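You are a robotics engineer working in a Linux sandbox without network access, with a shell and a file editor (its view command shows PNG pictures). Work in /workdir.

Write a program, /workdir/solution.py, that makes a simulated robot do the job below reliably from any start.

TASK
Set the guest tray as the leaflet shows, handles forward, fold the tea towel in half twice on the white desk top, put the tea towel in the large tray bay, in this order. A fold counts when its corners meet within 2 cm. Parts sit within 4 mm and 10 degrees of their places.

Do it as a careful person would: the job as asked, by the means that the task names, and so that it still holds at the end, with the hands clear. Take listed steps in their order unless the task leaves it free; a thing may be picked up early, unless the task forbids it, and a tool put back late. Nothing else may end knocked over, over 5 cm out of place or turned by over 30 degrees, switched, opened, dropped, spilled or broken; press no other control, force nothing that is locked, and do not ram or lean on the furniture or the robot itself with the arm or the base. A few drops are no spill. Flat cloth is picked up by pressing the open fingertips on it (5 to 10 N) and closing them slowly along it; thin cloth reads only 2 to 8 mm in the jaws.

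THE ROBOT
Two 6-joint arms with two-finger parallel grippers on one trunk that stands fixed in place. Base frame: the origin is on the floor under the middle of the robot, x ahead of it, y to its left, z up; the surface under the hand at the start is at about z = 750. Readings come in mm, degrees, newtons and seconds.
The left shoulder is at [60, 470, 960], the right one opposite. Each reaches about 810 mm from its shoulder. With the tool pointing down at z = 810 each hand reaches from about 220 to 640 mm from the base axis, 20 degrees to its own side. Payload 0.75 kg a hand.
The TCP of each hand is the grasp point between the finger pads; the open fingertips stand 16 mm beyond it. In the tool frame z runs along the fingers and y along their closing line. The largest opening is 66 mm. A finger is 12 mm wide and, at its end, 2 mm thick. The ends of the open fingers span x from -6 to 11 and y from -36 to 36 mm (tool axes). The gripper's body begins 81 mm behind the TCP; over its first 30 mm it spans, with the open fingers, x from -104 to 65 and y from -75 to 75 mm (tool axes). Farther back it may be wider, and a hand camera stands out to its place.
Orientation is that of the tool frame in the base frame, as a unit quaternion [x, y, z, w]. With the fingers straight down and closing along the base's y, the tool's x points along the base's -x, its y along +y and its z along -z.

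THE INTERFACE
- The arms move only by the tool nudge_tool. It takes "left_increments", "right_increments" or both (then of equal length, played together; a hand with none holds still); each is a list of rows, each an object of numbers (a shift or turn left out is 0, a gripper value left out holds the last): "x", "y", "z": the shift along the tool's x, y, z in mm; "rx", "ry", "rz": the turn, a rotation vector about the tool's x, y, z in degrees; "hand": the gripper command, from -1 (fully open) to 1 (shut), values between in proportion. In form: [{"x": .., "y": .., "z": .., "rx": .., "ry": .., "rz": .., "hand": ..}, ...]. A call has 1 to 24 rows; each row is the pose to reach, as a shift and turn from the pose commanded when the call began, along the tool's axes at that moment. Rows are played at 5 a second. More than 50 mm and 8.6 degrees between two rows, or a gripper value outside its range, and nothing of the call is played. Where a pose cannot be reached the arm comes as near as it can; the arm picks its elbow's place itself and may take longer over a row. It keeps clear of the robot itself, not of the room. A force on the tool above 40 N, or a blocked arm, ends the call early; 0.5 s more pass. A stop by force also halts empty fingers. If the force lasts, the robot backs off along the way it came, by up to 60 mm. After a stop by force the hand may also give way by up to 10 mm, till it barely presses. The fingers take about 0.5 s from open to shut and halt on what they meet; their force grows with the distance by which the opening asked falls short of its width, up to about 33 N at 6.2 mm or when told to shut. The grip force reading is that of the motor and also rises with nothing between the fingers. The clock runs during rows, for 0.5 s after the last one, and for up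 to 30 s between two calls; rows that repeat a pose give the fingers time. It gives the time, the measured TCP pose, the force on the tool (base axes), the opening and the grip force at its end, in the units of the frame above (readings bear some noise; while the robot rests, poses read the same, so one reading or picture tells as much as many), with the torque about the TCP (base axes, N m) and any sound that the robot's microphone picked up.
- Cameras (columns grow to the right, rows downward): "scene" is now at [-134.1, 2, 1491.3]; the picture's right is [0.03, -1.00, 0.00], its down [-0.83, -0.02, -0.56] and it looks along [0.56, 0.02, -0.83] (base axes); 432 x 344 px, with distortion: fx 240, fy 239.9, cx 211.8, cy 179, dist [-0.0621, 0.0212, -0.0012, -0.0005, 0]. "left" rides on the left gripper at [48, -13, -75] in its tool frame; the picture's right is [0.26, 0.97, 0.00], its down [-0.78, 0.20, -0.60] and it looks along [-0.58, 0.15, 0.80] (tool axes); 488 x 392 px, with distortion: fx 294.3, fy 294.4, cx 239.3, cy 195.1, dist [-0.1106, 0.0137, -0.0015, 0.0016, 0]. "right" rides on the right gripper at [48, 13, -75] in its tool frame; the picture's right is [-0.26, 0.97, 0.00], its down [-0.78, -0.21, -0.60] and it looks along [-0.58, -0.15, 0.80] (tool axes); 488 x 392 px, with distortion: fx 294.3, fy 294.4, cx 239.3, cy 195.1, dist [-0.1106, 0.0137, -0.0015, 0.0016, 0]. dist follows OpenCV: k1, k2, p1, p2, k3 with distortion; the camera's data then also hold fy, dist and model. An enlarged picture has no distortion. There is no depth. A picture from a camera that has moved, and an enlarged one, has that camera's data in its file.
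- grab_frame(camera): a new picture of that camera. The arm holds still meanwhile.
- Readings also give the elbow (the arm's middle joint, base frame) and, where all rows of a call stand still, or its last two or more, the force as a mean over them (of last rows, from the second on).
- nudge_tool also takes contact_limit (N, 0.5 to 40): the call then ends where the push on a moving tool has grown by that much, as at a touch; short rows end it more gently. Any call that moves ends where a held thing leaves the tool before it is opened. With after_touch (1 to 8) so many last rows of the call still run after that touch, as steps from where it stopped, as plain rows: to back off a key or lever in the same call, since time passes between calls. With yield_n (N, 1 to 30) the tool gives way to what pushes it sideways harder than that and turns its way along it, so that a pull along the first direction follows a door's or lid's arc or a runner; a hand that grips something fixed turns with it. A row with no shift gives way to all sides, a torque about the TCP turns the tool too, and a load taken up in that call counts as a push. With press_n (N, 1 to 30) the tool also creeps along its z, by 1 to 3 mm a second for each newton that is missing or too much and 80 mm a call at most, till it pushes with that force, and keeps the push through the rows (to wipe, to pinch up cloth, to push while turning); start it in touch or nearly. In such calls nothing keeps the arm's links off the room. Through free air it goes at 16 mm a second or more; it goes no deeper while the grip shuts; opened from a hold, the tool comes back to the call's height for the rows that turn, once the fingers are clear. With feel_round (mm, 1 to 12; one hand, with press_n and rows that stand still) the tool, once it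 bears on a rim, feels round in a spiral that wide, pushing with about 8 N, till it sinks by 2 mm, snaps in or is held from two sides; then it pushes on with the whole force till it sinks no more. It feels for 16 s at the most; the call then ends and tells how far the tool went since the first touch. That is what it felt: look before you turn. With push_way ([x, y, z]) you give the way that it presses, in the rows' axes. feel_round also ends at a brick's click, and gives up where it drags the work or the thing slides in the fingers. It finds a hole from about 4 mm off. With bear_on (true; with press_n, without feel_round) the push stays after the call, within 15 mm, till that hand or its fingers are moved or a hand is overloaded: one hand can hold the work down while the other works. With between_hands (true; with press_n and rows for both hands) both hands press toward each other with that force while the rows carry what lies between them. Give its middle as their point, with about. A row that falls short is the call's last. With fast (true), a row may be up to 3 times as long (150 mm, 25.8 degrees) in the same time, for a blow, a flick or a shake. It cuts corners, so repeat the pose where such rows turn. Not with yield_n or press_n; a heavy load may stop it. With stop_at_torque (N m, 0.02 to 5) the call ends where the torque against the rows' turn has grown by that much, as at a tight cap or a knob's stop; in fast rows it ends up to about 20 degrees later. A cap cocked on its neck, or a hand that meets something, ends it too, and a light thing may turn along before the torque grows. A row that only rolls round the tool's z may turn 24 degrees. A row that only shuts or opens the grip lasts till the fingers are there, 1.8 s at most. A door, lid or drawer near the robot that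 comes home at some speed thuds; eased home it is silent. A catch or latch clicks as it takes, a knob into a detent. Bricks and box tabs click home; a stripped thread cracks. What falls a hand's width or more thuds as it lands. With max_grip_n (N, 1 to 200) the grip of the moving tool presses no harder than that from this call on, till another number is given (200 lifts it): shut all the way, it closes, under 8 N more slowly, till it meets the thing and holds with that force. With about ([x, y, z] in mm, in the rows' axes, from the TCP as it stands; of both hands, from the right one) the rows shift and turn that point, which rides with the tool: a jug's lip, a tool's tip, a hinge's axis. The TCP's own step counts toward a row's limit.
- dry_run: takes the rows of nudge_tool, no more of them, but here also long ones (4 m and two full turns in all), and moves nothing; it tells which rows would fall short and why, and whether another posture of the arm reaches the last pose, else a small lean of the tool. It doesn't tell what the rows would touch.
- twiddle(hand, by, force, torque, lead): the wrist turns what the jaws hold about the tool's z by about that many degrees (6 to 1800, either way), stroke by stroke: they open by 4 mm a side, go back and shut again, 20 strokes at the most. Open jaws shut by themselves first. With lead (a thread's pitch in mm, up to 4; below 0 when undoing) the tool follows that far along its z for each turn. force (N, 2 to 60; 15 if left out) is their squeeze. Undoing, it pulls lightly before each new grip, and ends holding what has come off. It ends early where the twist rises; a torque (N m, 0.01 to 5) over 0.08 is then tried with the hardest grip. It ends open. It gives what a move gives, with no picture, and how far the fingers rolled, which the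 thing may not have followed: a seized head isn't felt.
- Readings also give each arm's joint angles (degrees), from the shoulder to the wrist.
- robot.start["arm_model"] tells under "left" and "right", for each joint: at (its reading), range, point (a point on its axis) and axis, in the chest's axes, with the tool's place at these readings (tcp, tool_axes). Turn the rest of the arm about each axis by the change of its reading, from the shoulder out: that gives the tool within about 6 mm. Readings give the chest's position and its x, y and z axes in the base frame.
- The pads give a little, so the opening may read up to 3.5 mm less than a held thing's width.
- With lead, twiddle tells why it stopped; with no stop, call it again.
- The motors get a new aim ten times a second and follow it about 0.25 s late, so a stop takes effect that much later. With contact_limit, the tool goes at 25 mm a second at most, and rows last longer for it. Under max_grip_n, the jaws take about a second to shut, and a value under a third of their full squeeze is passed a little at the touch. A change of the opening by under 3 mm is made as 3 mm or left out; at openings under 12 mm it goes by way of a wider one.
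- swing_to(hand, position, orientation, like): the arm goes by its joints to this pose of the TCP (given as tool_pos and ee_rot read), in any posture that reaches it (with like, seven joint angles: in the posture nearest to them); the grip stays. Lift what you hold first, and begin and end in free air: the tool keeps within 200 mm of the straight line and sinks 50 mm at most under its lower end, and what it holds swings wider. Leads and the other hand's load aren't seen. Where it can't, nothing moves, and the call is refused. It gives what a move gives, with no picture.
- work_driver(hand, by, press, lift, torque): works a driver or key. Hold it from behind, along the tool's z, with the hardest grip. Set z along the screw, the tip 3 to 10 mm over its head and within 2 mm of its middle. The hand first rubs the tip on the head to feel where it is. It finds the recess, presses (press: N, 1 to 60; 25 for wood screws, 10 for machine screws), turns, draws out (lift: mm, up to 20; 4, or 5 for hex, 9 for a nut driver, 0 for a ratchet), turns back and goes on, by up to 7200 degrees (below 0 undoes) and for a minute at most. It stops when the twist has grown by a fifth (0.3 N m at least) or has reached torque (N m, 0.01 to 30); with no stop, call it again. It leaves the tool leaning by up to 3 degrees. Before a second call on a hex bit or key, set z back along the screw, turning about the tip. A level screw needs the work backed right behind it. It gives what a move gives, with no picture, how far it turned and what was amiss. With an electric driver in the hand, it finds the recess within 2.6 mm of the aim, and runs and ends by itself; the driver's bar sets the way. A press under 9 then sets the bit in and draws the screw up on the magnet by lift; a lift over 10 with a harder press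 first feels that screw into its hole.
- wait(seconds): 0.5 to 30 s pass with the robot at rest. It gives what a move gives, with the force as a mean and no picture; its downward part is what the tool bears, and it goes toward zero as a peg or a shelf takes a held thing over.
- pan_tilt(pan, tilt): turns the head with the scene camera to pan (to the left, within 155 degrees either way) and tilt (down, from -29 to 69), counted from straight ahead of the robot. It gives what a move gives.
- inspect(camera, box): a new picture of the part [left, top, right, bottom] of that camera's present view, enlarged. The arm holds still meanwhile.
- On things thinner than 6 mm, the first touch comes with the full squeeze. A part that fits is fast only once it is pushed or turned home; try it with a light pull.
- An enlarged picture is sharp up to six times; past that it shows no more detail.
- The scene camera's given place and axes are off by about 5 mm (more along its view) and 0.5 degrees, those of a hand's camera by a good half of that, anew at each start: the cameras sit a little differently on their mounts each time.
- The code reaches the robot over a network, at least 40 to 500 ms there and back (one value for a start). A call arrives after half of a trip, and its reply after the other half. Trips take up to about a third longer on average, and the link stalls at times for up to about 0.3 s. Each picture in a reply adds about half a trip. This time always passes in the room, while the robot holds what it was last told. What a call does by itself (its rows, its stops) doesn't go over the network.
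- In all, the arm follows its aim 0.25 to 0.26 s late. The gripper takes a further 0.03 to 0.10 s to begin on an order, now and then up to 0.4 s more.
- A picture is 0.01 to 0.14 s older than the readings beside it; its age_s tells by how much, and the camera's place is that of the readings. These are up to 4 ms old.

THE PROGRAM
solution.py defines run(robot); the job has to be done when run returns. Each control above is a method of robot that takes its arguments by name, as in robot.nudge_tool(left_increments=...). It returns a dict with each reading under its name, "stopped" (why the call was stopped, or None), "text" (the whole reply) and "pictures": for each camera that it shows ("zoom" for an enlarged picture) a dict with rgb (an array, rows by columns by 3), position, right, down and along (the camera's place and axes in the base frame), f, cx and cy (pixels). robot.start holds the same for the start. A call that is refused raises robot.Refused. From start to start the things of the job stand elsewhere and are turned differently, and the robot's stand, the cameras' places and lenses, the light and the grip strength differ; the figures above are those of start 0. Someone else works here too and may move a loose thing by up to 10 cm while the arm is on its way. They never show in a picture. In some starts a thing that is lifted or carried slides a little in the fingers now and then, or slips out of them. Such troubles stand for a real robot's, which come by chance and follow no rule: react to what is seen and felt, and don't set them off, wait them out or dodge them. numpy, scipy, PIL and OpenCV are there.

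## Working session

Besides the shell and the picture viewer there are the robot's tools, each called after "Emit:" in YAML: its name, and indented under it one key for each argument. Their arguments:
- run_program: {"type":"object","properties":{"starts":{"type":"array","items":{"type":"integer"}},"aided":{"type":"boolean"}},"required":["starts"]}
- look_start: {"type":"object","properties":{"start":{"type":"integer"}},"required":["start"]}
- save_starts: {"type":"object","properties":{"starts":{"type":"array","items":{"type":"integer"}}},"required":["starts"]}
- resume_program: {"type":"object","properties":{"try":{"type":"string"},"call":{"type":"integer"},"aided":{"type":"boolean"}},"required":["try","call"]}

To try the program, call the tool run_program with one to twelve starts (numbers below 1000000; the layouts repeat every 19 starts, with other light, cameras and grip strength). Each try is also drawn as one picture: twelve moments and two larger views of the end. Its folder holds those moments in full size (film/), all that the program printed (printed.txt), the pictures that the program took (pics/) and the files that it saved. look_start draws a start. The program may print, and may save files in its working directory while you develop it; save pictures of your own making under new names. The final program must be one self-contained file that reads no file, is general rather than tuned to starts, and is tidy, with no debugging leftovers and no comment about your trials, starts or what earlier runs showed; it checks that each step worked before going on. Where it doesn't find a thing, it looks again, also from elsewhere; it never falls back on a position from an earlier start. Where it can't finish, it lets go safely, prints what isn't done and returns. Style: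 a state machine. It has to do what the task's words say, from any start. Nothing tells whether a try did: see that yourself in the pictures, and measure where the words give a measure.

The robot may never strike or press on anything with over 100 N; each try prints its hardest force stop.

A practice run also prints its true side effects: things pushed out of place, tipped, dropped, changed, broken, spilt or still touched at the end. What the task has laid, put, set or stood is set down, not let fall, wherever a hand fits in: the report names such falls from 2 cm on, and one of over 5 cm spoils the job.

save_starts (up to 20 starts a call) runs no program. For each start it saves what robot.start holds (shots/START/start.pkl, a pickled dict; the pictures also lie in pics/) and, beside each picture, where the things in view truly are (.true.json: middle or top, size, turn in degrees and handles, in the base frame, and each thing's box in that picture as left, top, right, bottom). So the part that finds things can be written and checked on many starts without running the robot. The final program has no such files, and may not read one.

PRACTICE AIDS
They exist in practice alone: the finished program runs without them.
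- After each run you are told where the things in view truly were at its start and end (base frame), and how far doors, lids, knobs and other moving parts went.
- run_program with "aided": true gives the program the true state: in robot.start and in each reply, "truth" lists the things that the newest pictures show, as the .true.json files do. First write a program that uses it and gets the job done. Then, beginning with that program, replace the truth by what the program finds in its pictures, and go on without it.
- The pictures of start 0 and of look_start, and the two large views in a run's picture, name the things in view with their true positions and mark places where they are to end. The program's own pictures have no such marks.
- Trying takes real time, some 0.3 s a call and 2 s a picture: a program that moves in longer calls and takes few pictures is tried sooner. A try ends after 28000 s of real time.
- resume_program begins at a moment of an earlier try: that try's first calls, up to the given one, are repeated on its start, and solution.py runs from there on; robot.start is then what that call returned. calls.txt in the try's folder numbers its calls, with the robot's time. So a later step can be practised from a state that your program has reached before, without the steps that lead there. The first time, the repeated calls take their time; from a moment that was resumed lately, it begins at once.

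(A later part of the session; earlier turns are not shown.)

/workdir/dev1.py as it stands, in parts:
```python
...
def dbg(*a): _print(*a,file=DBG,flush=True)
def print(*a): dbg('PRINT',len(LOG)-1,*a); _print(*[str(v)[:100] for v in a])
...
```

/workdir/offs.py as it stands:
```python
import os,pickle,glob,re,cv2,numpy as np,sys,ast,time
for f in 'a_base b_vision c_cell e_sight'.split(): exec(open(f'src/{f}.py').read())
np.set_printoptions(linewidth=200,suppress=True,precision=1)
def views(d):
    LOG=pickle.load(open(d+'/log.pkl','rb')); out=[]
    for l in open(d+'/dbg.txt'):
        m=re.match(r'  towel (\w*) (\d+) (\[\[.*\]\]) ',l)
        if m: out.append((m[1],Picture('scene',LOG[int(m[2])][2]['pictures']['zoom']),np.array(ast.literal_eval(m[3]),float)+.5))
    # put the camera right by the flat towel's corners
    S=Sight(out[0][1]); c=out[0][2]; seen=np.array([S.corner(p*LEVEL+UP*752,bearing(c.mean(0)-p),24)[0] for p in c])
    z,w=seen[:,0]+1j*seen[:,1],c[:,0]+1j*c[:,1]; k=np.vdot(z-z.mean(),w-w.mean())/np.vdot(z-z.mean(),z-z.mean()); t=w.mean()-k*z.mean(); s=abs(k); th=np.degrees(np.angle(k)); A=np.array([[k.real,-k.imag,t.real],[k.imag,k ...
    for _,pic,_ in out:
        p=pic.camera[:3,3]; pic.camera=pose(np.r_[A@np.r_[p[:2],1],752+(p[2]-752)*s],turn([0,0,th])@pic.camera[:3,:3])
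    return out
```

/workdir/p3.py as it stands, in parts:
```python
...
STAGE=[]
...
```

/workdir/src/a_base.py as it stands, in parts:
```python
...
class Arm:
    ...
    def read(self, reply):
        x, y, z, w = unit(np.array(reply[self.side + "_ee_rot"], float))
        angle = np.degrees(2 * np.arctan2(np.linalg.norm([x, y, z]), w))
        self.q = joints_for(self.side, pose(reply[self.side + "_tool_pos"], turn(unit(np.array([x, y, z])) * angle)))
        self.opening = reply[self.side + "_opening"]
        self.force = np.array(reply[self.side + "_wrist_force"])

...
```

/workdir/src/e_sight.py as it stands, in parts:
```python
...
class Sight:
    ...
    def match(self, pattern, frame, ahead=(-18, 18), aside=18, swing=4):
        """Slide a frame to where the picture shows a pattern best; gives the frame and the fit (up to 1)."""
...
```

Emit:
run_program:
  starts: [323,324,325,326,328,330,331,332,334,335,338,339]
  aided: true

```text
start 323: the program ran to its end; ended at 351 s after 156 calls; force stops 0; side effects: none; picture: runs/030_start323/film.png
truly, at the start (base frame, mm): guest tray middle [401.0, 32.0, 760.0], turned -90.0 degrees; red cup holder middle [458.0, -195.0, 776.0], turned 180.0 degrees; small white cup middle [353.0, -282.0, 786.0], turned -87.0 degrees; yellow cup holder middle [294.0, -195.0, 776.0], turned 180.0 degrees; small white cup middle [441.0, -297.0, 786.0], turned -117.0 degrees; green cup holder middle [547.0, -173.0, 776.0], turned 88.0 degrees; small white cup middle [395.0, -429.0, 780.0], turned -55.0 degrees; blue cup holder middle [376.0, -195.0, 776.0], turned 180.0 degrees; small white cup middle [555.0, -249.0, 786.0], turned -85.0 degrees; tea towel middle [478.0, 403.0, 751.0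], its own corners [[233.0, 465.0, 752.0], [337.0, 190.0, 751.0], [725.0, 341.0, 754.0], [615.0, 617.0, 752.0]], 99% lying open; white desk top top [507.0, 34.0, 750.0], turned -90.0 degrees; large tray bay top [346.0, 31.0, 755.0], turned -90.0 degrees; cup board middle [414.0, -250.0, 753.0], turned -90.0 degrees; tray leaflet middle [699.0, -60.0, 883.0], turned -90.0 degrees
truly, at the end (base frame, mm): guest tray middle [401.0, 32.0, 760.0], turned -90.0 degrees; red cup holder middle [458.0, -195.0, 776.0], turned 180.0 degrees; small white cup middle [353.0, -282.0, 786.0], turned -87.0 degrees; yellow cup holder middle [294.0, -195.0, 776.0], turned 180.0 degrees; small white cup middle [441.0, -297.0, 786.0], turned -117.0 degrees; green cup holder middle [547.0, -173.0, 776.0], turned 88.0 degrees; small white cup middle [395.0, -429.0, 780.0], turned -55.0 degrees; blue cup holder middle [376.0, -195.0, 776.0], turned 180.0 degrees; small white cup middle [555.0, -249.0, 786.0], turned -85.0 degrees; tea towel middle [352.0, 23.0, 760.0], its own corners [[280.0, 123.0, 768.0], [296.0, 136.0, 756.0], [275.0, 114.0, 759.0], [293.0, 128.0, 756.0]], 25% lying open; white desk top top [507.0, 34.0, 750.0], turned -90.0 degrees; large tray bay top [346.0, 31.0, 755.0], turned -90.0 degrees; cup board middle [414.0, -250.0, 753.0], turned -90.0 degrees
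gap 30
real 745 cpu 10

start 324: the program ran to its end; ended at 282 s after 122 calls; force stops 0; side effects: none; picture: runs/030_start324/film.png
truly, at the start (base frame, mm): guest tray middle [415.0, 36.0, 760.0], turned -87.0 degrees; red cup holder middle [460.0, -414.0, 770.0], turned 89.0 degrees; small white cup middle [322.0, -282.0, 786.0], turned -82.0 degrees; yellow cup holder middle [599.0, -399.0, 770.0], turned -87.0 degrees; small white cup middle [362.0, -413.0, 780.0], turned -138.0 degrees; green cup holder middle [540.0, -195.0, 776.0], turned -180.0 degrees; small white cup middle [484.0, -293.0, 786.0], turned 28.0 degrees; blue cup holder middle [376.0, -195.0, 776.0], turned -180.0 degrees; small white cup middle [460.0, -173.0, 786.0], turned 16.0 degrees; tea towel middle [515.0, 358.0, 751.0], its own corners [[315.0, 513.0, 752.0], [301.0, 219.0, 751.0], [718.0, 202.0, 754.0], [727.0, 500.0, 752.0]], 99% lying open; white desk top top [507.0, 35.0, 750.0], turned -90.0 degrees; large tray bay top [361.0, 33.0, 755.0], turned -87.0 degrees; cup board middle [414.0, -250.0, 753.0], turned -90.0 degrees; tray leaflet middle [702.0, -59.0, 883.0], turned -88.0 degrees
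truly, at the end (base frame, mm): guest tray middle [415.0, 36.0, 760.0], turned -87.0 degrees; red cup holder middle [460.0, -414.0, 770.0], turned 89.0 degrees; small white cup middle [322.0, -282.0, 786.0], turned -82.0 degrees; yellow cup holder middle [599.0, -399.0, 770.0], turned -87.0 degrees; small white cup middle [362.0, -413.0, 780.0], turned -138.0 degrees; green cup holder middle [540.0, -195.0, 776.0], turned -180.0 degrees; small white cup middle [484.0, -293.0, 786.0], turned 28.0 degrees; blue cup holder middle [376.0, -195.0, 776.0], turned -180.0 degrees; small white cup middle [460.0, -173.0, 786.0], turned 16.0 degrees; tea towel middle [362.0, 15.0, 759.0], its own corners [[275.0, 100.0, 770.0], [295.0, 108.0, 758.0], [281.0, 104.0, 757.0], [287.0, 115.0, 756.0]], 26% lying open; white desk top top [507.0, 35.0, 750.0], turned -90.0 degrees; large tray bay top [361.0, 33.0, 755.0], turned -87.0 degrees; cup board middle [414.0, -250.0, 753.0], turned -90.0 degrees
gap 22
real 694 cpu 8

start 325: the program ran to its end; ended at 285 s after 114 calls; force stops 0; side effects: none; picture: runs/030_start325/film.png
truly, at the start (base frame, mm): guest tray middle [408.0, 26.0, 760.0], turned -93.0 degrees; red cup holder middle [467.0, -189.0, 776.0], turned -179.0 degrees; small white cup middle [305.0, -298.0, 786.0], turned -89.0 degrees; yellow cup holder middle [303.0, -193.0, 776.0], turned -179.0 degrees; small white cup middle [296.0, -388.0, 780.0], turned -143.0 degrees; green cup holder middle [467.0, -397.0, 770.0], turned -1.0 degrees; small white cup middle [583.0, -402.0, 780.0], turned 150.0 degrees; blue cup holder middle [385.0, -191.0, 776.0], turned -179.0 degrees; small white cup middle [386.0, -290.0, 786.0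], turned -3.0 degrees; tea towel middle [519.0, 411.0, 751.0], its own corners [[313.0, 558.0, 752.0], [311.0, 263.0, 751.0], [728.0, 264.0, 754.0], [725.0, 561.0, 752.0]], 99% lying open; white desk top top [507.0, 35.0, 750.0], turned -90.0 degrees; large tray bay top [353.0, 30.0, 755.0], turned -93.0 degrees; cup board middle [424.0, -245.0, 753.0], turned -89.0 degrees; tray leaflet middle [699.0, -60.0, 883.0], turned -90.0 degrees
truly, at the end (base frame, mm): guest tray middle [408.0, 26.0, 760.0], turned -93.0 degrees; red cup holder middle [467.0, -189.0, 776.0], turned -179.0 degrees; small white cup middle [305.0, -298.0, 786.0], turned -89.0 degrees; yellow cup holder middle [303.0, -193.0, 776.0], turned -179.0 degrees; small white cup middle [296.0, -388.0, 780.0], turned -143.0 degrees; green cup holder middle [467.0, -397.0, 770.0], turned -1.0 degrees; small white cup middle [583.0, -402.0, 780.0], turned 150.0 degrees; blue cup holder middle [385.0, -191.0, 776.0], turned -179.0 degrees; small white cup middle [386.0, -290.0, 786.0], turned -3.0 degrees; tea towel middle [363.0, 3.0, 762.0], its own corners [[290.0, 98.0, 770.0], [313.0, 116.0, 759.0], [436.0, -45.0, 770.0], [295.0, 125.0, 757.0]], 25% lying open; white desk top top [507.0, 35.0, 750.0], turned -90.0 degrees; large tray bay top [353.0, 30.0, 755.0], turned -93.0 degrees; cup board middle [424.0, -245.0, 753.0], turned -89.0 degrees
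move_to_bay: the left arm was stopped: stopped in row 6 (left hand): the held thing left the tool; t
gap 221
real 664 cpu 8

start 326: the program ran to its end; ended at 385 s after 140 calls; force stops 0; side effects: none; picture: runs/030_start326/film.png
truly, at the start (base frame, mm): guest tray middle [401.0, 16.0, 760.0], turned -89.0 degrees; red cup holder middle [472.0, -419.0, 770.0], turned -106.0 degrees; small white cup middle [294.0, -300.0, 786.0], turned -90.0 degrees; yellow cup holder middle [294.0, -195.0, 776.0], turned 180.0 degrees; small white cup middle [460.0, -302.0, 786.0], turned -69.0 degrees; green cup holder middle [478.0, -196.0, 776.0], turned 119.0 degrees; small white cup middle [674.0, -350.0, 780.0], turned 1.0 degrees; blue cup holder middle [376.0, -195.0, 776.0], turned 180.0 degrees; small white cup middle [540.0, -300.0, 786.0], turned -90.0 degrees; tea towel middle [502.0, 405.0, 751.0], its own corners [[327.0, 587.0, 752.0], [270.0, 297.0, 751.0], [680.0, 222.0, 754.0], [732.0, 515.0, 752.0]], 99% lying open; white desk top top [507.0, 34.0, 750.0], turned -90.0 degrees; large tray bay top [346.0, 15.0, 755.0], turned -89.0 degrees; cup board middle [414.0, -250.0, 753.0], turned -90.0 degrees; tray leaflet middle [704.0, -37.0, 883.0], turned -88.0 degrees
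truly, at the end (base frame, mm): guest tray middle [401.0, 16.0, 760.0], turned -89.0 degrees; red cup holder middle [472.0, -419.0, 770.0], turned -106.0 degrees; small white cup middle [294.0, -300.0, 786.0], turned -90.0 degrees; yellow cup holder middle [294.0, -195.0, 776.0], turned 180.0 degrees; small white cup middle [460.0, -302.0, 786.0], turned -69.0 degrees; green cup holder middle [478.0, -196.0, 776.0], turned 119.0 degrees; small white cup middle [674.0, -350.0, 780.0], turned 1.0 degrees; blue cup holder middle [376.0, -195.0, 776.0], turned 180.0 degrees; small white cup middle [540.0, -300.0, 786.0], turned -90.0 degrees; tea towel middle [354.0, -3.0, 760.0], its own corners [[281.0, 84.0, 768.0], [302.0, 99.0, 758.0], [250.0, 67.0, 756.0], [274.0, 101.0, 757.0]], 27% lying open; white desk top top [507.0, 34.0, 750.0], turned -90.0 degrees; large tray bay top [346.0, 15.0, 755.0], turned -89.0 degrees; cup board middle [414.0, -250.0, 753.0], turned -90.0 degrees
gap 61
real 812 cpu 9

start 328: the program ran to its end; ended at 327 s after 130 calls; force stops 0; side effects: none; picture: runs/030_start328/film.png
truly, at the start (base frame, mm): guest tray middle [409.0, 30.0, 760.0], turned -94.0 degrees; red cup holder middle [458.0, -195.0, 776.0], turned -180.0 degrees; small white cup middle [396.0, -416.0, 780.0], turned 88.0 degrees; yellow cup holder middle [294.0, -195.0, 776.0], turned -180.0 degrees; small white cup middle [377.0, -239.0, 786.0], turned -73.0 degrees; green cup holder middle [540.0, -195.0, 776.0], turned -180.0 degrees; small white cup middle [539.0, -286.0, 786.0], turned -11.0 degrees; blue cup holder middle [487.0, -429.0, 770.0], turned -19.0 degrees; small white cup middle [675.0, -388.0, 780.0], turned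 112.0 degrees; tea towel middle [488.0, 351.0, 751.0], its own corners [[265.0, 469.0, 752.0], [300.0, 178.0, 756.0], [714.0, 232.0, 754.0], [672.0, 526.0, 752.0]], 99% lying open; white desk top top [507.0, 35.0, 750.0], turned -90.0 degrees; large tray bay top [355.0, 34.0, 755.0], turned -94.0 degrees; cup board middle [414.0, -250.0, 753.0], turned -90.0 degrees; tray leaflet middle [699.0, -60.0, 883.0], turned -90.0 degrees
truly, at the end (base frame, mm): guest tray middle [416.0, 35.0, 760.0], turned -97.0 degrees; red cup holder middle [458.0, -195.0, 776.0], turned -180.0 degrees; small white cup middle [396.0, -416.0, 780.0], turned 88.0 degrees; yellow cup holder middle [294.0, -195.0, 776.0], turned -180.0 degrees; small white cup middle [377.0, -239.0, 786.0], turned -73.0 degrees; green cup holder middle [540.0, -195.0, 776.0], turned -180.0 degrees; small white cup middle [539.0, -286.0, 786.0], turned -11.0 degrees; blue cup holder middle [487.0, -429.0, 770.0], turned -19.0 degrees; small white cup middle [675.0, -388.0, 780.0], turned 112.0 degrees; tea towel middle [359.0, 17.0, 760.0], its own corners [[294.0, 120.0, 770.0], [305.0, 131.0, 758.0], [286.0, 110.0, 758.0], [295.0, 121.0, 756.0]], 25% lying open; white desk top top [507.0, 35.0, 750.0], turned -90.0 degrees; large tray bay top [362.0, 42.0, 755.0], turned -97.0 degrees; cup board middle [414.0, -250.0, 753.0], turned -90.0 degrees
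gap 28
real 686 cpu 8

start 330: the program ran to its end; ended at 358 s after 135 calls; force stops 0; side effects: none; picture: runs/030_start330/film.png
truly, at the start (base frame, mm): guest tray middle [400.0, 49.0, 760.0], turned -93.0 degrees; red cup holder middle [450.0, -175.0, 776.0], turned 179.0 degrees; small white cup middle [455.0, -429.0, 780.0], turned 83.0 degrees; yellow cup holder middle [287.0, -172.0, 776.0], turned 179.0 degrees; small white cup middle [458.0, -267.0, 786.0], turned -6.0 degrees; green cup holder middle [643.0, -411.0, 770.0], turned 89.0 degrees; small white cup middle [542.0, -251.0, 786.0], turned 152.0 degrees; blue cup holder middle [365.0, -169.0, 776.0], turned 9.0 degrees; small white cup middle [546.0, -170.0, 786.0], turned -87.0 degrees; tea towel middle [496.0, 405.0, 751.0], its own corners [[340.0, 605.0, 752.0], [253.0, 323.0, 751.0], [653.0, 204.0, 754.0], [735.0, 490.0, 752.0]], 99% lying open; white desk top top [507.0, 34.0, 750.0], turned -90.0 degrees; large tray bay top [346.0, 52.0, 755.0], turned -93.0 degrees; cup board middle [405.0, -229.0, 753.0], turned -91.0 degrees; tray leaflet middle [705.0, -51.0, 883.0], turned -89.0 degrees
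truly, at the end (base frame, mm): guest tray middle [400.0, 49.0, 760.0], turned -93.0 degrees; red cup holder middle [450.0, -175.0, 776.0], turned 179.0 degrees; small white cup middle [455.0, -429.0, 780.0], turned 83.0 degrees; yellow cup holder middle [287.0, -172.0, 776.0], turned 179.0 degrees; small white cup middle [458.0, -267.0, 786.0], turned -6.0 degrees; green cup holder middle [643.0, -411.0, 770.0], turned 89.0 degrees; small white cup middle [542.0, -251.0, 786.0], turned 152.0 degrees; blue cup holder middle [365.0, -169.0, 776.0], turned 9.0 degrees; small white cup middle [546.0, -170.0, 786.0], turned -87.0 degrees; tea towel middle [367.0, 333.0, 757.0], its own corners [[298.0, 440.0, 762.0], [320.0, 442.0, 752.0], [438.0, 275.0, 765.0], [293.0, 443.0, 752.0]], 25% lying open; white desk top top [507.0, 34.0, 750.0], turned -90.0 degrees; large tray bay top [346.0, 52.0, 755.0], turned -93.0 degrees; cup board middle [405.0, -229.0, 753.0], turned -91.0 degrees
move_to_bay: the left arm was stopped: stopped in row 7 (left hand): the held thing left the tool; t
check_towel: the towel is crumpled
gap 222
real 709 cpu 9

start 331: the program ran to its end; ended at 279 s after 127 calls; force stops 1, the hardest at 49 N; side effects: none; picture: runs/030_start331/film.png
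truly, at the start (base frame, mm): guest tray middle [368.0, -18.0, 760.0], turned -87.0 degrees; red cup holder middle [415.0, -346.0, 776.0], turned -95.0 degrees; small white cup middle [249.0, -481.0, 780.0], turned 68.0 degrees; yellow cup holder middle [244.0, -245.0, 776.0], turned 180.0 degrees; small white cup middle [326.0, -350.0, 786.0], turned -90.0 degrees; green cup holder middle [456.0, -252.0, 776.0], turned 19.0 degrees; small white cup middle [334.0, -480.0, 780.0], turned -171.0 degrees; blue cup holder middle [329.0, -236.0, 776.0], turned -94.0 degrees; small white cup middle [621.0, -379.0, 780.0], turned 63.0 degrees; tea towel middle [464.0, 397.0, 751.0], its own corners [[247.0, 527.0, 752.0], [268.0, 233.0, 751.0], [684.0, 267.0, 754.0], [657.0, 563.0, 752.0]], 99% lying open; white desk top top [457.0, -16.0, 750.0], turned -90.0 degrees; large tray bay top [314.0, -20.0, 755.0], turned -87.0 degrees; cup board middle [364.0, -300.0, 753.0], turned -90.0 degrees; tray leaflet middle [651.0, -101.0, 883.0], turned -90.0 degrees
truly, at the end (base frame, mm): guest tray middle [368.0, -18.0, 760.0], turned -87.0 degrees; red cup holder middle [415.0, -346.0, 776.0], turned -95.0 degrees; small white cup middle [249.0, -481.0, 780.0], turned 68.0 degrees; yellow cup holder middle [244.0, -245.0, 776.0], turned 180.0 degrees; small white cup middle [326.0, -350.0, 786.0], turned -90.0 degrees; green cup holder middle [456.0, -252.0, 776.0], turned 19.0 degrees; small white cup middle [334.0, -480.0, 780.0], turned -171.0 degrees; blue cup holder middle [329.0, -236.0, 776.0], turned -94.0 degrees; small white cup middle [621.0, -379.0, 780.0], turned 63.0 degrees; tea towel middle [316.0, -47.0, 760.0], its own corners [[234.0, 35.0, 777.0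], [245.0, 48.0, 761.0], [235.0, 48.0, 756.0], [248.0, 59.0, 756.0]], 25% lying open; white desk top top [457.0, -16.0, 750.0], turned -90.0 degrees; large tray bay top [314.0, -20.0, 755.0], turned -87.0 degrees; cup board middle [364.0, -300.0, 753.0], turned -90.0 degrees
slide_towel: the left arm was stopped: stopped in row 9 (left hand): the force on the tool passed it
gap 28
real 627 cpu 8

start 332: the program ran to its end; ended at 326 s after 130 calls; force stops 2, the hardest at 49 N; side effects: none; picture: runs/030_start332/film.png
truly, at the start (base frame, mm): guest tray middle [370.0, -31.0, 760.0], turned -87.0 degrees; red cup holder middle [408.0, -245.0, 776.0], turned 180.0 degrees; small white cup middle [266.0, -355.0, 786.0], turned -90.0 degrees; yellow cup holder middle [244.0, -245.0, 776.0], turned 180.0 degrees; small white cup middle [468.0, -463.0, 780.0], turned 154.0 degrees; green cup holder middle [490.0, -245.0, 776.0], turned 180.0 degrees; small white cup middle [351.0, -343.0, 786.0], turned 120.0 degrees; blue cup holder middle [326.0, -245.0, 776.0], turned 180.0 degrees; small white cup middle [490.0, -350.0, 786.0], turned -90.0 degrees; tea towel middle [444.0, 373.0, 751.0], its own corners [[221.0, 493.0, 752.0], [256.0, 200.0, 751.0], [670.0, 253.0, 754.0], [629.0, 548.0, 752.0]], 99% lying open; white desk top top [457.0, -16.0, 750.0], turned -90.0 degrees; large tray bay top [316.0, -33.0, 755.0], turned -87.0 degrees; cup board middle [364.0, -300.0, 753.0], turned -90.0 degrees; tray leaflet middle [659.0, -105.0, 883.0], turned -90.0 degrees
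truly, at the end (base frame, mm): guest tray middle [370.0, -31.0, 760.0], turned -87.0 degrees; red cup holder middle [408.0, -245.0, 776.0], turned 180.0 degrees; small white cup middle [266.0, -355.0, 786.0], turned -90.0 degrees; yellow cup holder middle [244.0, -245.0, 776.0], turned 180.0 degrees; small white cup middle [468.0, -463.0, 780.0], turned 154.0 degrees; green cup holder middle [490.0, -245.0, 776.0], turned 180.0 degrees; small white cup middle [351.0, -343.0, 786.0], turned 120.0 degrees; blue cup holder middle [326.0, -245.0, 776.0], turned 180.0 degrees; small white cup middle [490.0, -350.0, 786.0], turned -90.0 degrees; tea towel middle [321.0, -58.0, 760.0], its own corners [[234.0, 26.0, 768.0], [250.0, 37.0, 756.0], [243.0, 31.0, 756.0], [254.0, 47.0, 756.0]], 25% lying open; white desk top top [457.0, -16.0, 750.0], turned -90.0 degrees; large tray bay top [316.0, -33.0, 755.0], turned -87.0 degrees; cup board middle [364.0, -300.0, 753.0], turned -90.0 degrees
slide_towel: the left arm was stopped: stopped in row 11 (left hand): the force on the tool passed i
lay_far_flap: the left arm was stopped: stopped in row 16 (left hand): the force on the tool passed 
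gap 29
real 739 cpu 8

start 334: the program ran to its end; ended at 260 s after 107 calls; force stops 0; side effects: none; picture: runs/030_start334/film.png
truly, at the start (base frame, mm): guest tray middle [399.0, 32.0, 760.0], turned -87.0 degrees; red cup holder middle [445.0, -179.0, 776.0], turned 179.0 degrees; small white cup middle [317.0, -272.0, 786.0], turned -57.0 degrees; yellow cup holder middle [281.0, -178.0, 776.0], turned 179.0 degrees; small white cup middle [348.0, -384.0, 780.0], turned 157.0 degrees; green cup holder middle [523.0, -247.0, 776.0], turned 7.0 degrees; small white cup middle [444.0, -284.0, 786.0], turned -91.0 degrees; blue cup holder middle [363.0, -179.0, 776.0], turned 179.0 degrees; small white cup middle [526.0, -342.0, 783.0], turned 169.0 degrees; tea towel middle [525.0, 413.0, 751.0], its own corners [[300.0, 528.0, 752.0], [340.0, 236.0, 751.0], [753.0, 298.0, 754.0], [707.0, 591.0, 752.0]], 99% lying open; white desk top top [507.0, 34.0, 750.0], turned -90.0 degrees; large tray bay top [345.0, 29.0, 755.0], turned -87.0 degrees; cup board middle [401.0, -234.0, 753.0], turned -91.0 degrees; tray leaflet middle [702.0, -35.0, 883.0], turned -88.0 degrees
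truly, at the end (base frame, mm): guest tray middle [399.0, 32.0, 760.0], turned -87.0 degrees; red cup holder middle [445.0, -179.0, 776.0], turned 179.0 degrees; small white cup middle [317.0, -272.0, 786.0], turned -57.0 degrees; yellow cup holder middle [281.0, -178.0, 776.0], turned 179.0 degrees; small white cup middle [348.0, -384.0, 780.0], turned 157.0 degrees; green cup holder middle [523.0, -247.0, 776.0], turned 7.0 degrees; small white cup middle [444.0, -284.0, 786.0], turned -91.0 degrees; blue cup holder middle [363.0, -179.0, 776.0], turned 179.0 degrees; small white cup middle [526.0, -342.0, 783.0], turned 169.0 degrees; tea towel middle [345.0, -10.0, 763.0], its own corners [[270.0, 86.0, 780.0], [285.0, 106.0, 756.0], [432.0, -61.0, 756.0], [268.0, 97.0, 756.0]], 24% lying open; white desk top top [507.0, 34.0, 750.0], turned -90.0 degrees; large tray bay top [345.0, 29.0, 755.0], turned -87.0 degrees; cup board middle [401.0, -234.0, 753.0], turned -91.0 degrees
gap 228
real 674 cpu 7

start 335: the program ran to its end; ended at 352 s after 154 calls; force stops 0; side effects: none; picture: runs/030_start335/film.png
truly, at the start (base frame, mm): guest tray middle [403.0, 24.0, 760.0], turned -91.0 degrees; red cup holder middle [435.0, -192.0, 776.0], turned -179.0 degrees; small white cup middle [292.0, -403.0, 780.0], turned 45.0 degrees; yellow cup holder middle [271.0, -194.0, 776.0], turned -179.0 degrees; small white cup middle [394.0, -293.0, 786.0], turned -80.0 degrees; green cup holder middle [517.0, -191.0, 776.0], turned -179.0 degrees; small white cup middle [459.0, -427.0, 780.0], turned -161.0 degrees; blue cup holder middle [353.0, -193.0, 776.0], turned -179.0 degrees; small white cup middle [497.0, -279.0, 786.0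], turned 87.0 degrees; tea towel middle [527.0, 429.0, 751.0], its own corners [[290.0, 517.0, 752.0], [364.0, 232.0, 751.0], [767.0, 341.0, 754.0], [686.0, 628.0, 752.0]], 99% lying open; white desk top top [507.0, 34.0, 750.0], turned -90.0 degrees; large tray bay top [349.0, 24.0, 755.0], turned -91.0 degrees; cup board middle [392.0, -247.0, 753.0], turned -89.0 degrees; tray leaflet middle [705.0, -74.0, 883.0], turned -92.0 degrees
truly, at the end (base frame, mm): guest tray middle [403.0, 24.0, 760.0], turned -91.0 degrees; red cup holder middle [435.0, -192.0, 776.0], turned -179.0 degrees; small white cup middle [292.0, -403.0, 780.0], turned 45.0 degrees; yellow cup holder middle [271.0, -194.0, 776.0], turned -179.0 degrees; small white cup middle [394.0, -293.0, 786.0], turned -80.0 degrees; green cup holder middle [517.0, -191.0, 776.0], turned -179.0 degrees; small white cup middle [459.0, -427.0, 780.0], turned -161.0 degrees; blue cup holder middle [353.0, -193.0, 776.0], turned -179.0 degrees; small white cup middle [497.0, -279.0, 786.0], turned 87.0 degrees; tea towel middle [348.0, -5.0, 761.0], its own corners [[257.0, 75.0, 768.0], [277.0, 86.0, 756.0], [267.0, 83.0, 756.0], [285.0, 96.0, 756.0]], 24% lying open; white desk top top [507.0, 34.0, 750.0], turned -90.0 degrees; large tray bay top [349.0, 24.0, 755.0], turned -91.0 degrees; cup board middle [392.0, -247.0, 753.0], turned -89.0 degrees
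gap 35
real 723 cpu 9

start 338: the program ran to its end; ended at 281 s after 127 calls; force stops 0; side effects: none; picture: runs/030_start338/film.png
truly, at the start (base frame, mm): guest tray middle [403.0, 18.0, 760.0], turned -89.0 degrees; red cup holder middle [458.0, -195.0, 776.0], turned 180.0 degrees; small white cup middle [485.0, -422.0, 780.0], turned -79.0 degrees; yellow cup holder middle [294.0, -195.0, 776.0], turned 180.0 degrees; small white cup middle [355.0, -329.0, 786.0], turned 89.0 degrees; green cup holder middle [540.0, -195.0, 776.0], turned 180.0 degrees; small white cup middle [458.0, -300.0, 786.0], turned -90.0 degrees; blue cup holder middle [376.0, -195.0, 776.0], turned 180.0 degrees; small white cup middle [540.0, -300.0, 786.0], turned -90.0 degrees; tea towel middle [546.0, 355.0, 751.0], its own corners [[322.0, 473.0, 752.0], [360.0, 180.0, 751.0], [773.0, 237.0, 754.0], [729.0, 531.0, 752.0]], 99% lying open; white desk top top [507.0, 34.0, 750.0], turned -90.0 degrees; large tray bay top [348.0, 17.0, 755.0], turned -89.0 degrees; cup board middle [414.0, -250.0, 753.0], turned -90.0 degrees; tray leaflet middle [703.0, -64.0, 883.0], turned -90.0 degrees
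truly, at the end (base frame, mm): guest tray middle [403.0, 18.0, 760.0], turned -89.0 degrees; red cup holder middle [458.0, -195.0, 776.0], turned 180.0 degrees; small white cup middle [485.0, -422.0, 780.0], turned -79.0 degrees; yellow cup holder middle [294.0, -195.0, 776.0], turned 180.0 degrees; small white cup middle [355.0, -329.0, 786.0], turned 89.0 degrees; green cup holder middle [540.0, -195.0, 776.0], turned 180.0 degrees; small white cup middle [458.0, -300.0, 786.0], turned -90.0 degrees; blue cup holder middle [376.0, -195.0, 776.0], turned 180.0 degrees; small white cup middle [540.0, -300.0, 786.0], turned -90.0 degrees; tea towel middle [352.0, -8.0, 761.0], its own corners [[271.0, 75.0, 776.0], [288.0, 89.0, 760.0], [276.0, 85.0, 759.0], [277.0, 95.0, 756.0]], 24% lying open; white desk top top [507.0, 34.0, 750.0], turned -90.0 degrees; large tray bay top [348.0, 17.0, 755.0], turned -89.0 degrees; cup board middle [414.0, -250.0, 753.0], turned -90.0 degrees
gap 22
real 587 cpu 8

start 339: the program ran to its end; ended at 325 s after 124 calls; force stops 0; side effects: none; picture: runs/030_start339/film.png
truly, at the start (base frame, mm): guest tray middle [394.0, 38.0, 760.0], turned -90.0 degrees; red cup holder middle [450.0, -182.0, 776.0], turned -178.0 degrees; small white cup middle [364.0, -291.0, 786.0], turned 1.0 degrees; yellow cup holder middle [286.0, -187.0, 776.0], turned -178.0 degrees; small white cup middle [495.0, -402.0, 780.0], turned -77.0 degrees; green cup holder middle [532.0, -180.0, 776.0], turned -178.0 degrees; small white cup middle [453.0, -287.0, 786.0], turned -88.0 degrees; blue cup holder middle [368.0, -185.0, 776.0], turned -178.0 degrees; small white cup middle [546.0, -315.0, 786.0], turned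 8.0 degrees; tea towel middle [457.0, 408.0, 751.0], its own corners [[224.0, 506.0, 752.0], [286.0, 218.0, 751.0], [692.0, 310.0, 754.0], [625.0, 599.0, 752.0]], 99% lying open; white desk top top [507.0, 35.0, 750.0], turned -90.0 degrees; large tray bay top [339.0, 37.0, 755.0], turned -90.0 degrees; cup board middle [407.0, -238.0, 753.0], turned -88.0 degrees; tray leaflet middle [693.0, -42.0, 883.0], turned -88.0 degrees
truly, at the end (base frame, mm): guest tray middle [394.0, 38.0, 760.0], turned -90.0 degrees; red cup holder middle [450.0, -182.0, 776.0], turned -178.0 degrees; small white cup middle [364.0, -291.0, 786.0], turned 1.0 degrees; yellow cup holder middle [286.0, -187.0, 776.0], turned -178.0 degrees; small white cup middle [495.0, -402.0, 780.0], turned -77.0 degrees; green cup holder middle [532.0, -180.0, 776.0], turned -178.0 degrees; small white cup middle [453.0, -287.0, 786.0], turned -88.0 degrees; blue cup holder middle [368.0, -185.0, 776.0], turned -178.0 degrees; small white cup middle [546.0, -315.0, 786.0], turned 8.0 degrees; tea towel middle [342.0, 7.0, 762.0], its own corners [[269.0, 103.0, 767.0], [285.0, 115.0, 757.0], [421.0, -43.0, 764.0], [259.0, 117.0, 757.0]], 25% lying open; white desk top top [507.0, 35.0, 750.0], turned -90.0 degrees; large tray bay top [339.0, 37.0, 755.0], turned -90.0 degrees; cup board middle [407.0, -238.0, 753.0], turned -88.0 degrees
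gap 228
real 792 cpu 8
```

```bash
cd /workdir; python3 cmp4.py 030; S=1.7 python3 sv2.py 030 M,F,N,X,B
```

```text
323/0 0 150 N 0 0 1 X 44 B 0 36 | sl 415x299/1.00 M/2.3 -201,-196 F/2.0 (0,1) N/2.3 (6,-17)(-13,15) X/3.1 (-36,-9)(-3,-8)(-17,11)=37/45 fit.92,.74 cuff (-37,-9)(11,-4)(-17,11)=48/49 fit.92,.75 cuff (-1,6)(13,-4)(-17,11)=33/33 fit.92,.75 cuff (4,10)(11,-4)(-17,11)=31/31 fit.93,.91 B/3.5 (-5,13)(8,-3)(-14,18)=30/30
324/1 20 150 N 0 30 1 X 44 B 0 36 | M/1.9 -214,-170 F/1.7 (-4,2) N/2.4 (8,-19)(-8,4) X/3.6 (-4,7)(-2,-10)(-8,7)=18/22 fit.88,.90 B/6.2 (-15,12)(-7,-8)(-11,6)=21/24
325/2 40 150 N -45 0 0 X 36 B 0 36 | M/1.8 -226,-151 N/1.8 (-1,-18)(-163,-156) X/3.5 (-12,-10)(2,-25)(-159,-150)=218/218 fit.85,.84 B !slip (-14,-9)(-1,-24)(-164,-146)=219/220 fit.85,.83 B/4.6 (-27,5)(-9,-18)(-170,-141)=220/221
326/3 0 130 N 45 0 0 X 36 B 1 36 | M/2.2 -204,-193 F/1.4 (-2,-1) N/4.7 (16,-13)(-29,20) X/3.6 (-11,-10)(-3,-32)(-23,28)=63/63 fit.68,.67 cuff (-11,-10)(-3,-32)(-23,28)=63/63 fit.82,.90 B/5.4 (-17,-7)(-2,-28)(-34,24)=61/61
328/5 20 130 N 0 0 1 X 44 B 1 36 | M/2.0 -218,-169 N/1.7 (-1,-17)(-156,-173) F/1.7 (-4,4) X/3.2 (6,-3)(21,-11)(-5,5)=30/30 fit.84,.92 B/6.4 (-1,1)(10,-10)(-11,9)=28/28
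330/7 40 130 N 0 30 1 X 44 B 1 36 | M/2.1 -228,-148 N/1.9 (5,-24)(-163,-154) X/8.4 (-6,-5)(-7,-27)(-197,-104)=222/223 fit.83,.71 cuff (-5,-5)(-7,-27)(-197,-104)=222/223 fit.83,.73 cuff (-5,-5)(-7,-27)(-197,-104)=222/223 fit.83,.73 cuff (-5,-4)(-7,-26)(-197,-104)=222/223 fit.84,.75 B !slip (5,-3)(27,-1)(145,-168)=221/222 !the_towel_is_crumpled
331/8 0 150 N -45 0 0 X 36 B 0 52 | sl !force 413x299/1.00 M/2.4 -202,-195 F/1.7 (-2,9) N/2.6 (1,-17)(-6,11) X/3.6 (-17,12)(-3,2)(-7,12)=20/31 fit.85,.89 B/6.1 (-24,14)(-11,3)(-11,13)=27/34
332/9 20 150 N 45 0 0 X 36 B 0 52 | sl !force 412x298/1.00 M/1.9 -216,-180 F/1.6 !force (5,-9) N/4.7 (13,-8)(-18,12) X/6.2 (-12,15)(-6,4)(-17,10)=19/24 fit.89,.93 B/4.3 (-21,20)(-10,4)(-16,11)=29/31
334/11 40 150 N 0 0 1 X 44 B 0 52 | M/1.9 -230,-154 N/1.9 (7,-16)(-162,-160) X/7.8 (-10,-4)(11,-15)(-129,-187)=227/227 fit.84,.83 B/5.9 (-11,-2)(9,-17)(-158,-164)=227/227
335/12 0 130 N 0 30 1 X 44 B 1 52 | M/1.9 -201,-199 F/1.7 (0,-4) N/1.7 (6,-20)(-11,16) X/3.2 (-18,18)(-7,3)(-14,13)=25/28 fit.87,.79 cuff (-18,18)(-7,3)(-14,13)=25/28 fit.87,.80 cuff (-18,18)(-7,3)(-14,13)=25/28 fit.87,.80 cuff (-19,18)(-7,3)(-14,13)=26/29 fit.88,.93 B/4.9 (-21,28)(-10,8)(-13,18)=35/37
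338/15 20 130 N -45 0 0 X 36 B 1 52 | M/1.9 -215,-167 N/1.9 (-7,-31)(-156,-172) F/1.9 (-3,-3) X/3.5 (-10,-1)(7,-16)(-4,-1)=22/30 fit.85,.88 B/3.8 (-20,6)(-6,-11)(-10,1)=22/28
339/16 40 130 N 45 0 0 X 36 B 1 52 | sl 410x301/1.00 M/2.2 -225,-151 N/1.9 (18,-8)(-160,-159) X/3.6 (-1,-21)(8,-28)(-110,-196)=224/225 fit.82,.85 B/4.2 (-14,-10)(-2,-26)(-160,-162)=227/227
```

View /workdir/v/a.png

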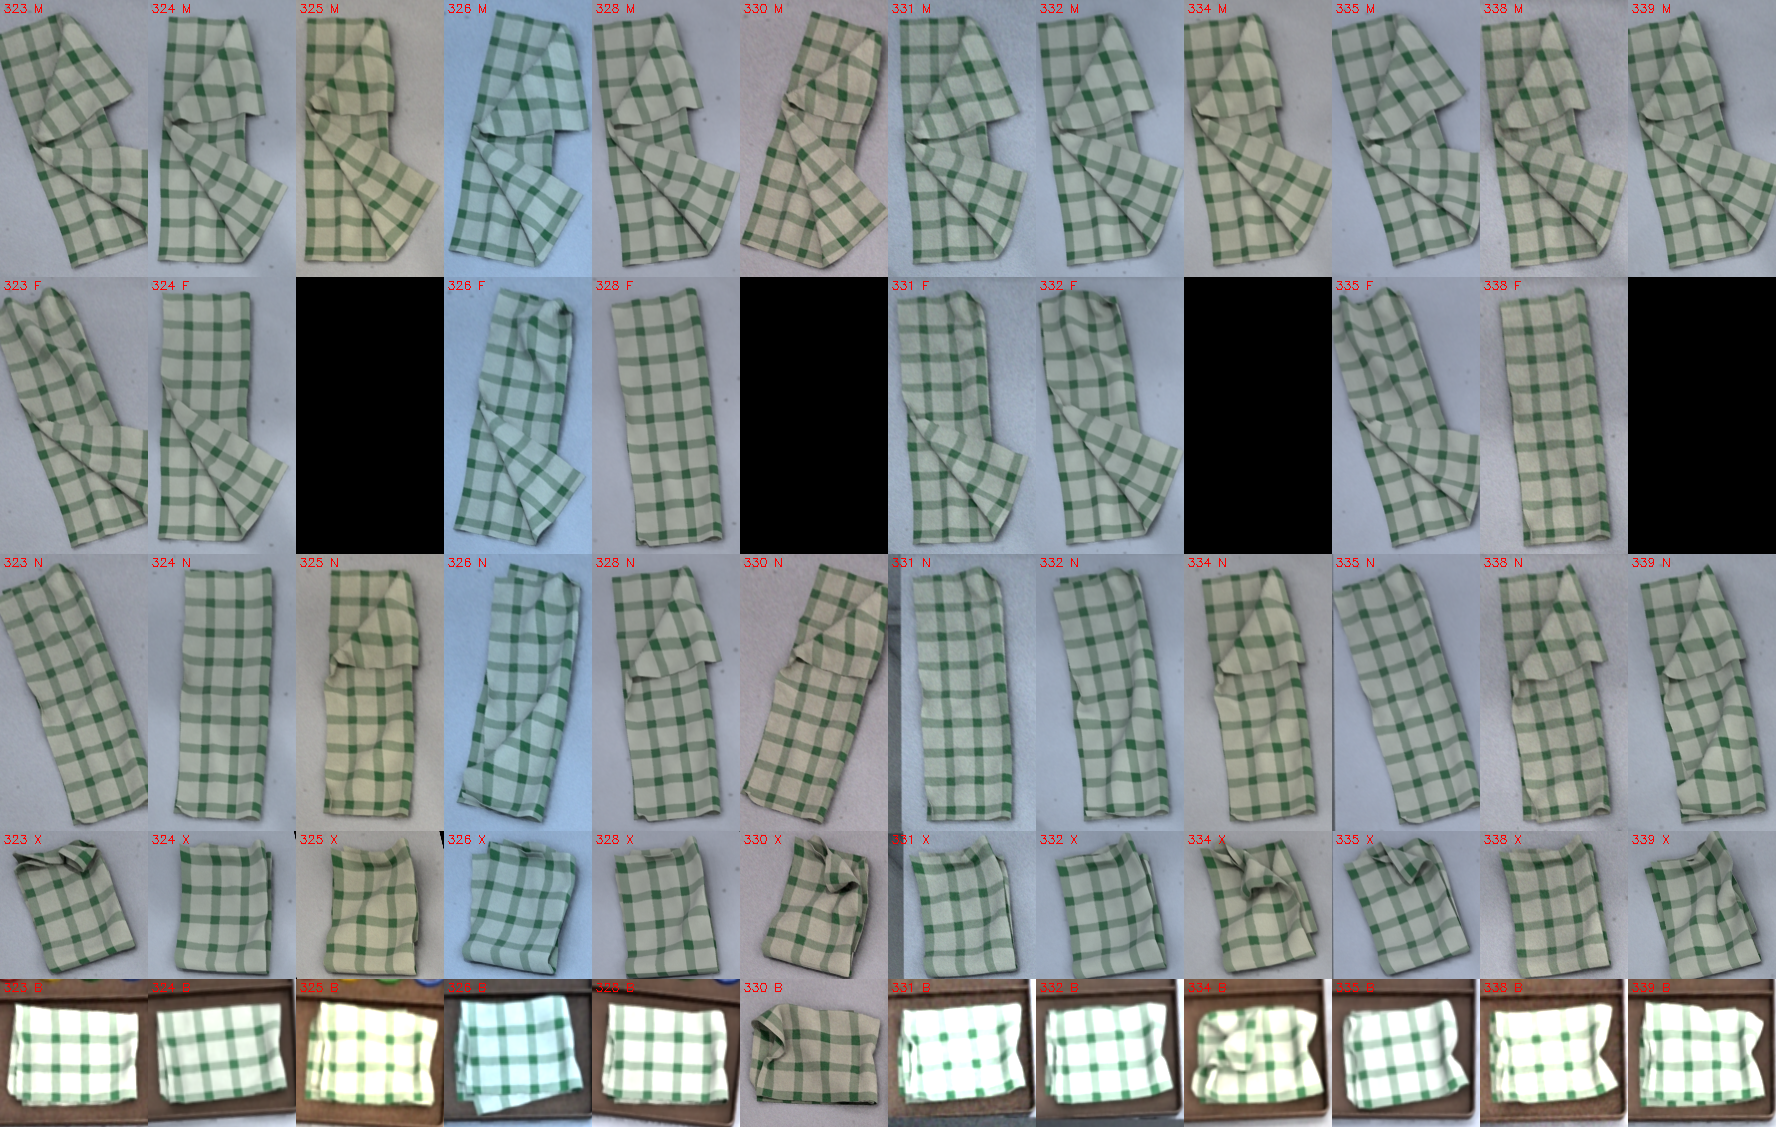

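```bash
cd /workdir && S=.7 python3 sv3.py 030 N:0,X:3; cat > an30.py <<'EOF'
import sys,re,glob,numpy as np,ast
np.set_printoptions(linewidth=200,suppress=True,precision=0)
for d in sorted(glob.glob(f'runs/{sys.argv[1]}_*'),key=lambda s:int(s.split('start')[1])):
    L=open(d+'/dbg.txt').read().split('\n'); out=[d[-3:]]; step=''; last=None
    for l in L:
        if l.startswith('STEP'): step=' '.join(l.split()[1:3]); first=last
        m=re.match(r'  towel \d+ (\[\[.*\]\])',l)
        if m:
            c=np.array(ast.literal_eval(m[1]),float)
            if step=='lay_flap -1' and (c!=last).any() and 'N' in sys.argv[2]:
                u=first[3]-first[0]; u[2]=0; u/=np.linalg.norm(u); R=np.array([u,[-u[1],u[0],0]]); out.append('c0%s c1%s'%(R@(c[0]-first[0]),R@(c[1]-first[0])) if np.linalg.norm(c[1]-c[0])<50 else 'apex c0%s'%(R@(c[0]-first[0])))
            last=c
        if l.startswith('  MISS') and 'X' in sys.argv[2]: out.append(re.sub(r'\.\d*','',re.sub(r' +',' ',l[6:])).replace('[ ','[').replace(' ]',']')+' |')
        if l.startswith('  STAGE') and 'B' in sys.argv[2]: out.append(''.join(l.split()[2:])+' ')
    print(*out)
EOF
python3 an30.py 030 N; python3 an30.py 030 X;  python3 an30.py 030 B | grep -v "^325\|^330\|^334\|^339"
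```

```text
323 apex c0[ 1. -1.] c0[ 1. 11.] c1[ 9. -8.] c0[ 1. 11.] c1[ 6. -6.]
324 apex c0[ 0. -1.] c0[-2. 12.] c1[  6. -10.] c0[-2. 12.] c1[ 5. -8.]
325 apex c0[-1. -1.] c0[1. 9.] c1[ 1. -6.] c0[-0.  9.] c1[-2. -9.]
326 apex c0[1. 0.] c0[1. 7.] c1[ 7. -4.] c0[1. 7.] c1[16. -6.]
328 apex c0[-1. -1.] c0[-1. 11.] c1[ 4. -9.] c0[-1. 11.] c1[-3. -6.]
330 apex c0[-1. -1.] c0[ 0. 13.] c1[ 7. -8.] c0[ 0. 13.] c1[  5. -11.]
331 apex c0[0. 0.] c0[1. 6.] c1[  5. -12.] c0[1. 6.] c1[  2. -11.]
332 apex c0[0. 0.] c0[-1.  6.] c1[13.  3.] c0[-0.  6.] c1[13. -2.]
334 apex c0[-1. -2.] c0[0. 8.] c1[ 9. -7.] c0[0. 8.] c1[ 7. -8.]
335 apex c0[ 1. -1.] c0[-0. 11.] c1[  8. -10.] c0[-0. 11.] c1[ 5. -9.]
338 apex c0[-1.  1.] c0[ 1. 10.] c1[  4. -12.] c0[ 1. 10.] c1[ -7. -21.]
339 apex c0[-1.  0.] c0[ 1. 11.] c1[11.  3.] c0[ 1. 11.] c1[19.  2.]
323  [-10 8] true [-65 12] c3 [-1 -20] |  [-1 1] true [-51 0] c3 [-7 -18] |
324  [-6 1] true [-66 1] c3 [1 -13] |  [-1 -1] true [-60 1] c3 [2 -13] |
325  [4 8] true [-75 -8] c3 [12 -2] |  [2 -2] true [-73 -17] c3 [6 -0] |
326  [-9 21] true [-72 -5] c3 [-1 1] |  [8 -12] true [-52 -24] c3 [-1 3] |  [-3 -1] true [-58 -12] c3 [-2 3] |
328  [-22 10] true [-68 2] c3 [-2 -9] |  [5 -0] true [-43 -7] c3 [-3 -9] |
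330  [3 3] true [-86 -59] c3 [1 -4] |
331  [-3 3] true [-80 -4] c3 [5 -15] |
332  [-7 3] true [-67 10] c3 [9 -18] |  [-1 4] true [-61 8] c3 [11 -17] |
334  [6 -3] true [-69 -25] c3 [-1 -0] |  [9 -3] true [-79 -18] c3 [2 -2] |  [7 0] true [-85 -10] c3 [3 -2] |
335  [-15 -3] true [-67 12] c3 [1 -20] |  [-3 0] true [-53 17] c3 [2 -20] |
338  [-0 1] true [-79 -13] c3 [4 -3] |
339  [2 11] true [-61 -12] c3 [-3 4] |  [6 -1] true [-59 -24] c3 [-5 8] |  [2 4] true [-60 -25] c3 [-6 9] |
323 (9,5)(6,-10)(-7,19)  (6,7)(6,-10)(-6,19)  (4,7)(4,-10)(-6,20)  (0,13)(6,-6)(-7,22) 
324 (-2,8)(-5,-10)(-6,8)  (-4,11)(-5,-9)(-6,8)  (-6,14)(-7,-7)(-5,9)  (-8,18)(-10,-4)(-7,10) 
326 (-14,-4)(-19,-26)(-7,36)  (-13,-7)(-9,-31)(-19,31)  (-14,-4)(-10,-31)(-18,33)  (-16,-3)(-10,-29)(-18,33)  (-18,1)(-15,-24)(-21,36) 
328 (2,-6)(6,-22)(0,7)  (6,-5)(14,-19)(-2,7)  (4,-6)(12,-20)(-3,6)  (4,-4)(11,-19)(-3,7)  (-1,1)(6,-11)(-7,12) 
331 (-9,18)(-2,3)(-1,14)  (-11,18)(-2,3)(-1,14)  (-13,21)(-5,5)(0,14)  (-15,23)(-8,8)(-4,17) 
332 (-3,19)(-2,6)(-9,16)  (-5,19)(-3,5)(-9,16)  (-9,23)(-3,6)(-10,17)  (-11,26)(-7,8)(-10,17) 
335 (4,26)(-2,7)(2,19)  (-2,26)(-4,8)(-2,20)  (-3,27)(-4,8)(-1,20)  (-3,30)(-5,10)(-1,20)  (-4,35)(-6,12)(-2,22) 
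338 (-8,6)(-6,-16)(-4,2)  (-10,5)(-2,-16)(-5,1)  (-8,6)(-2,-17)(-4,1)  (-12,9)(-5,-12)(-4,1)  (-16,14)(-10,-7)(-9,5) 
```

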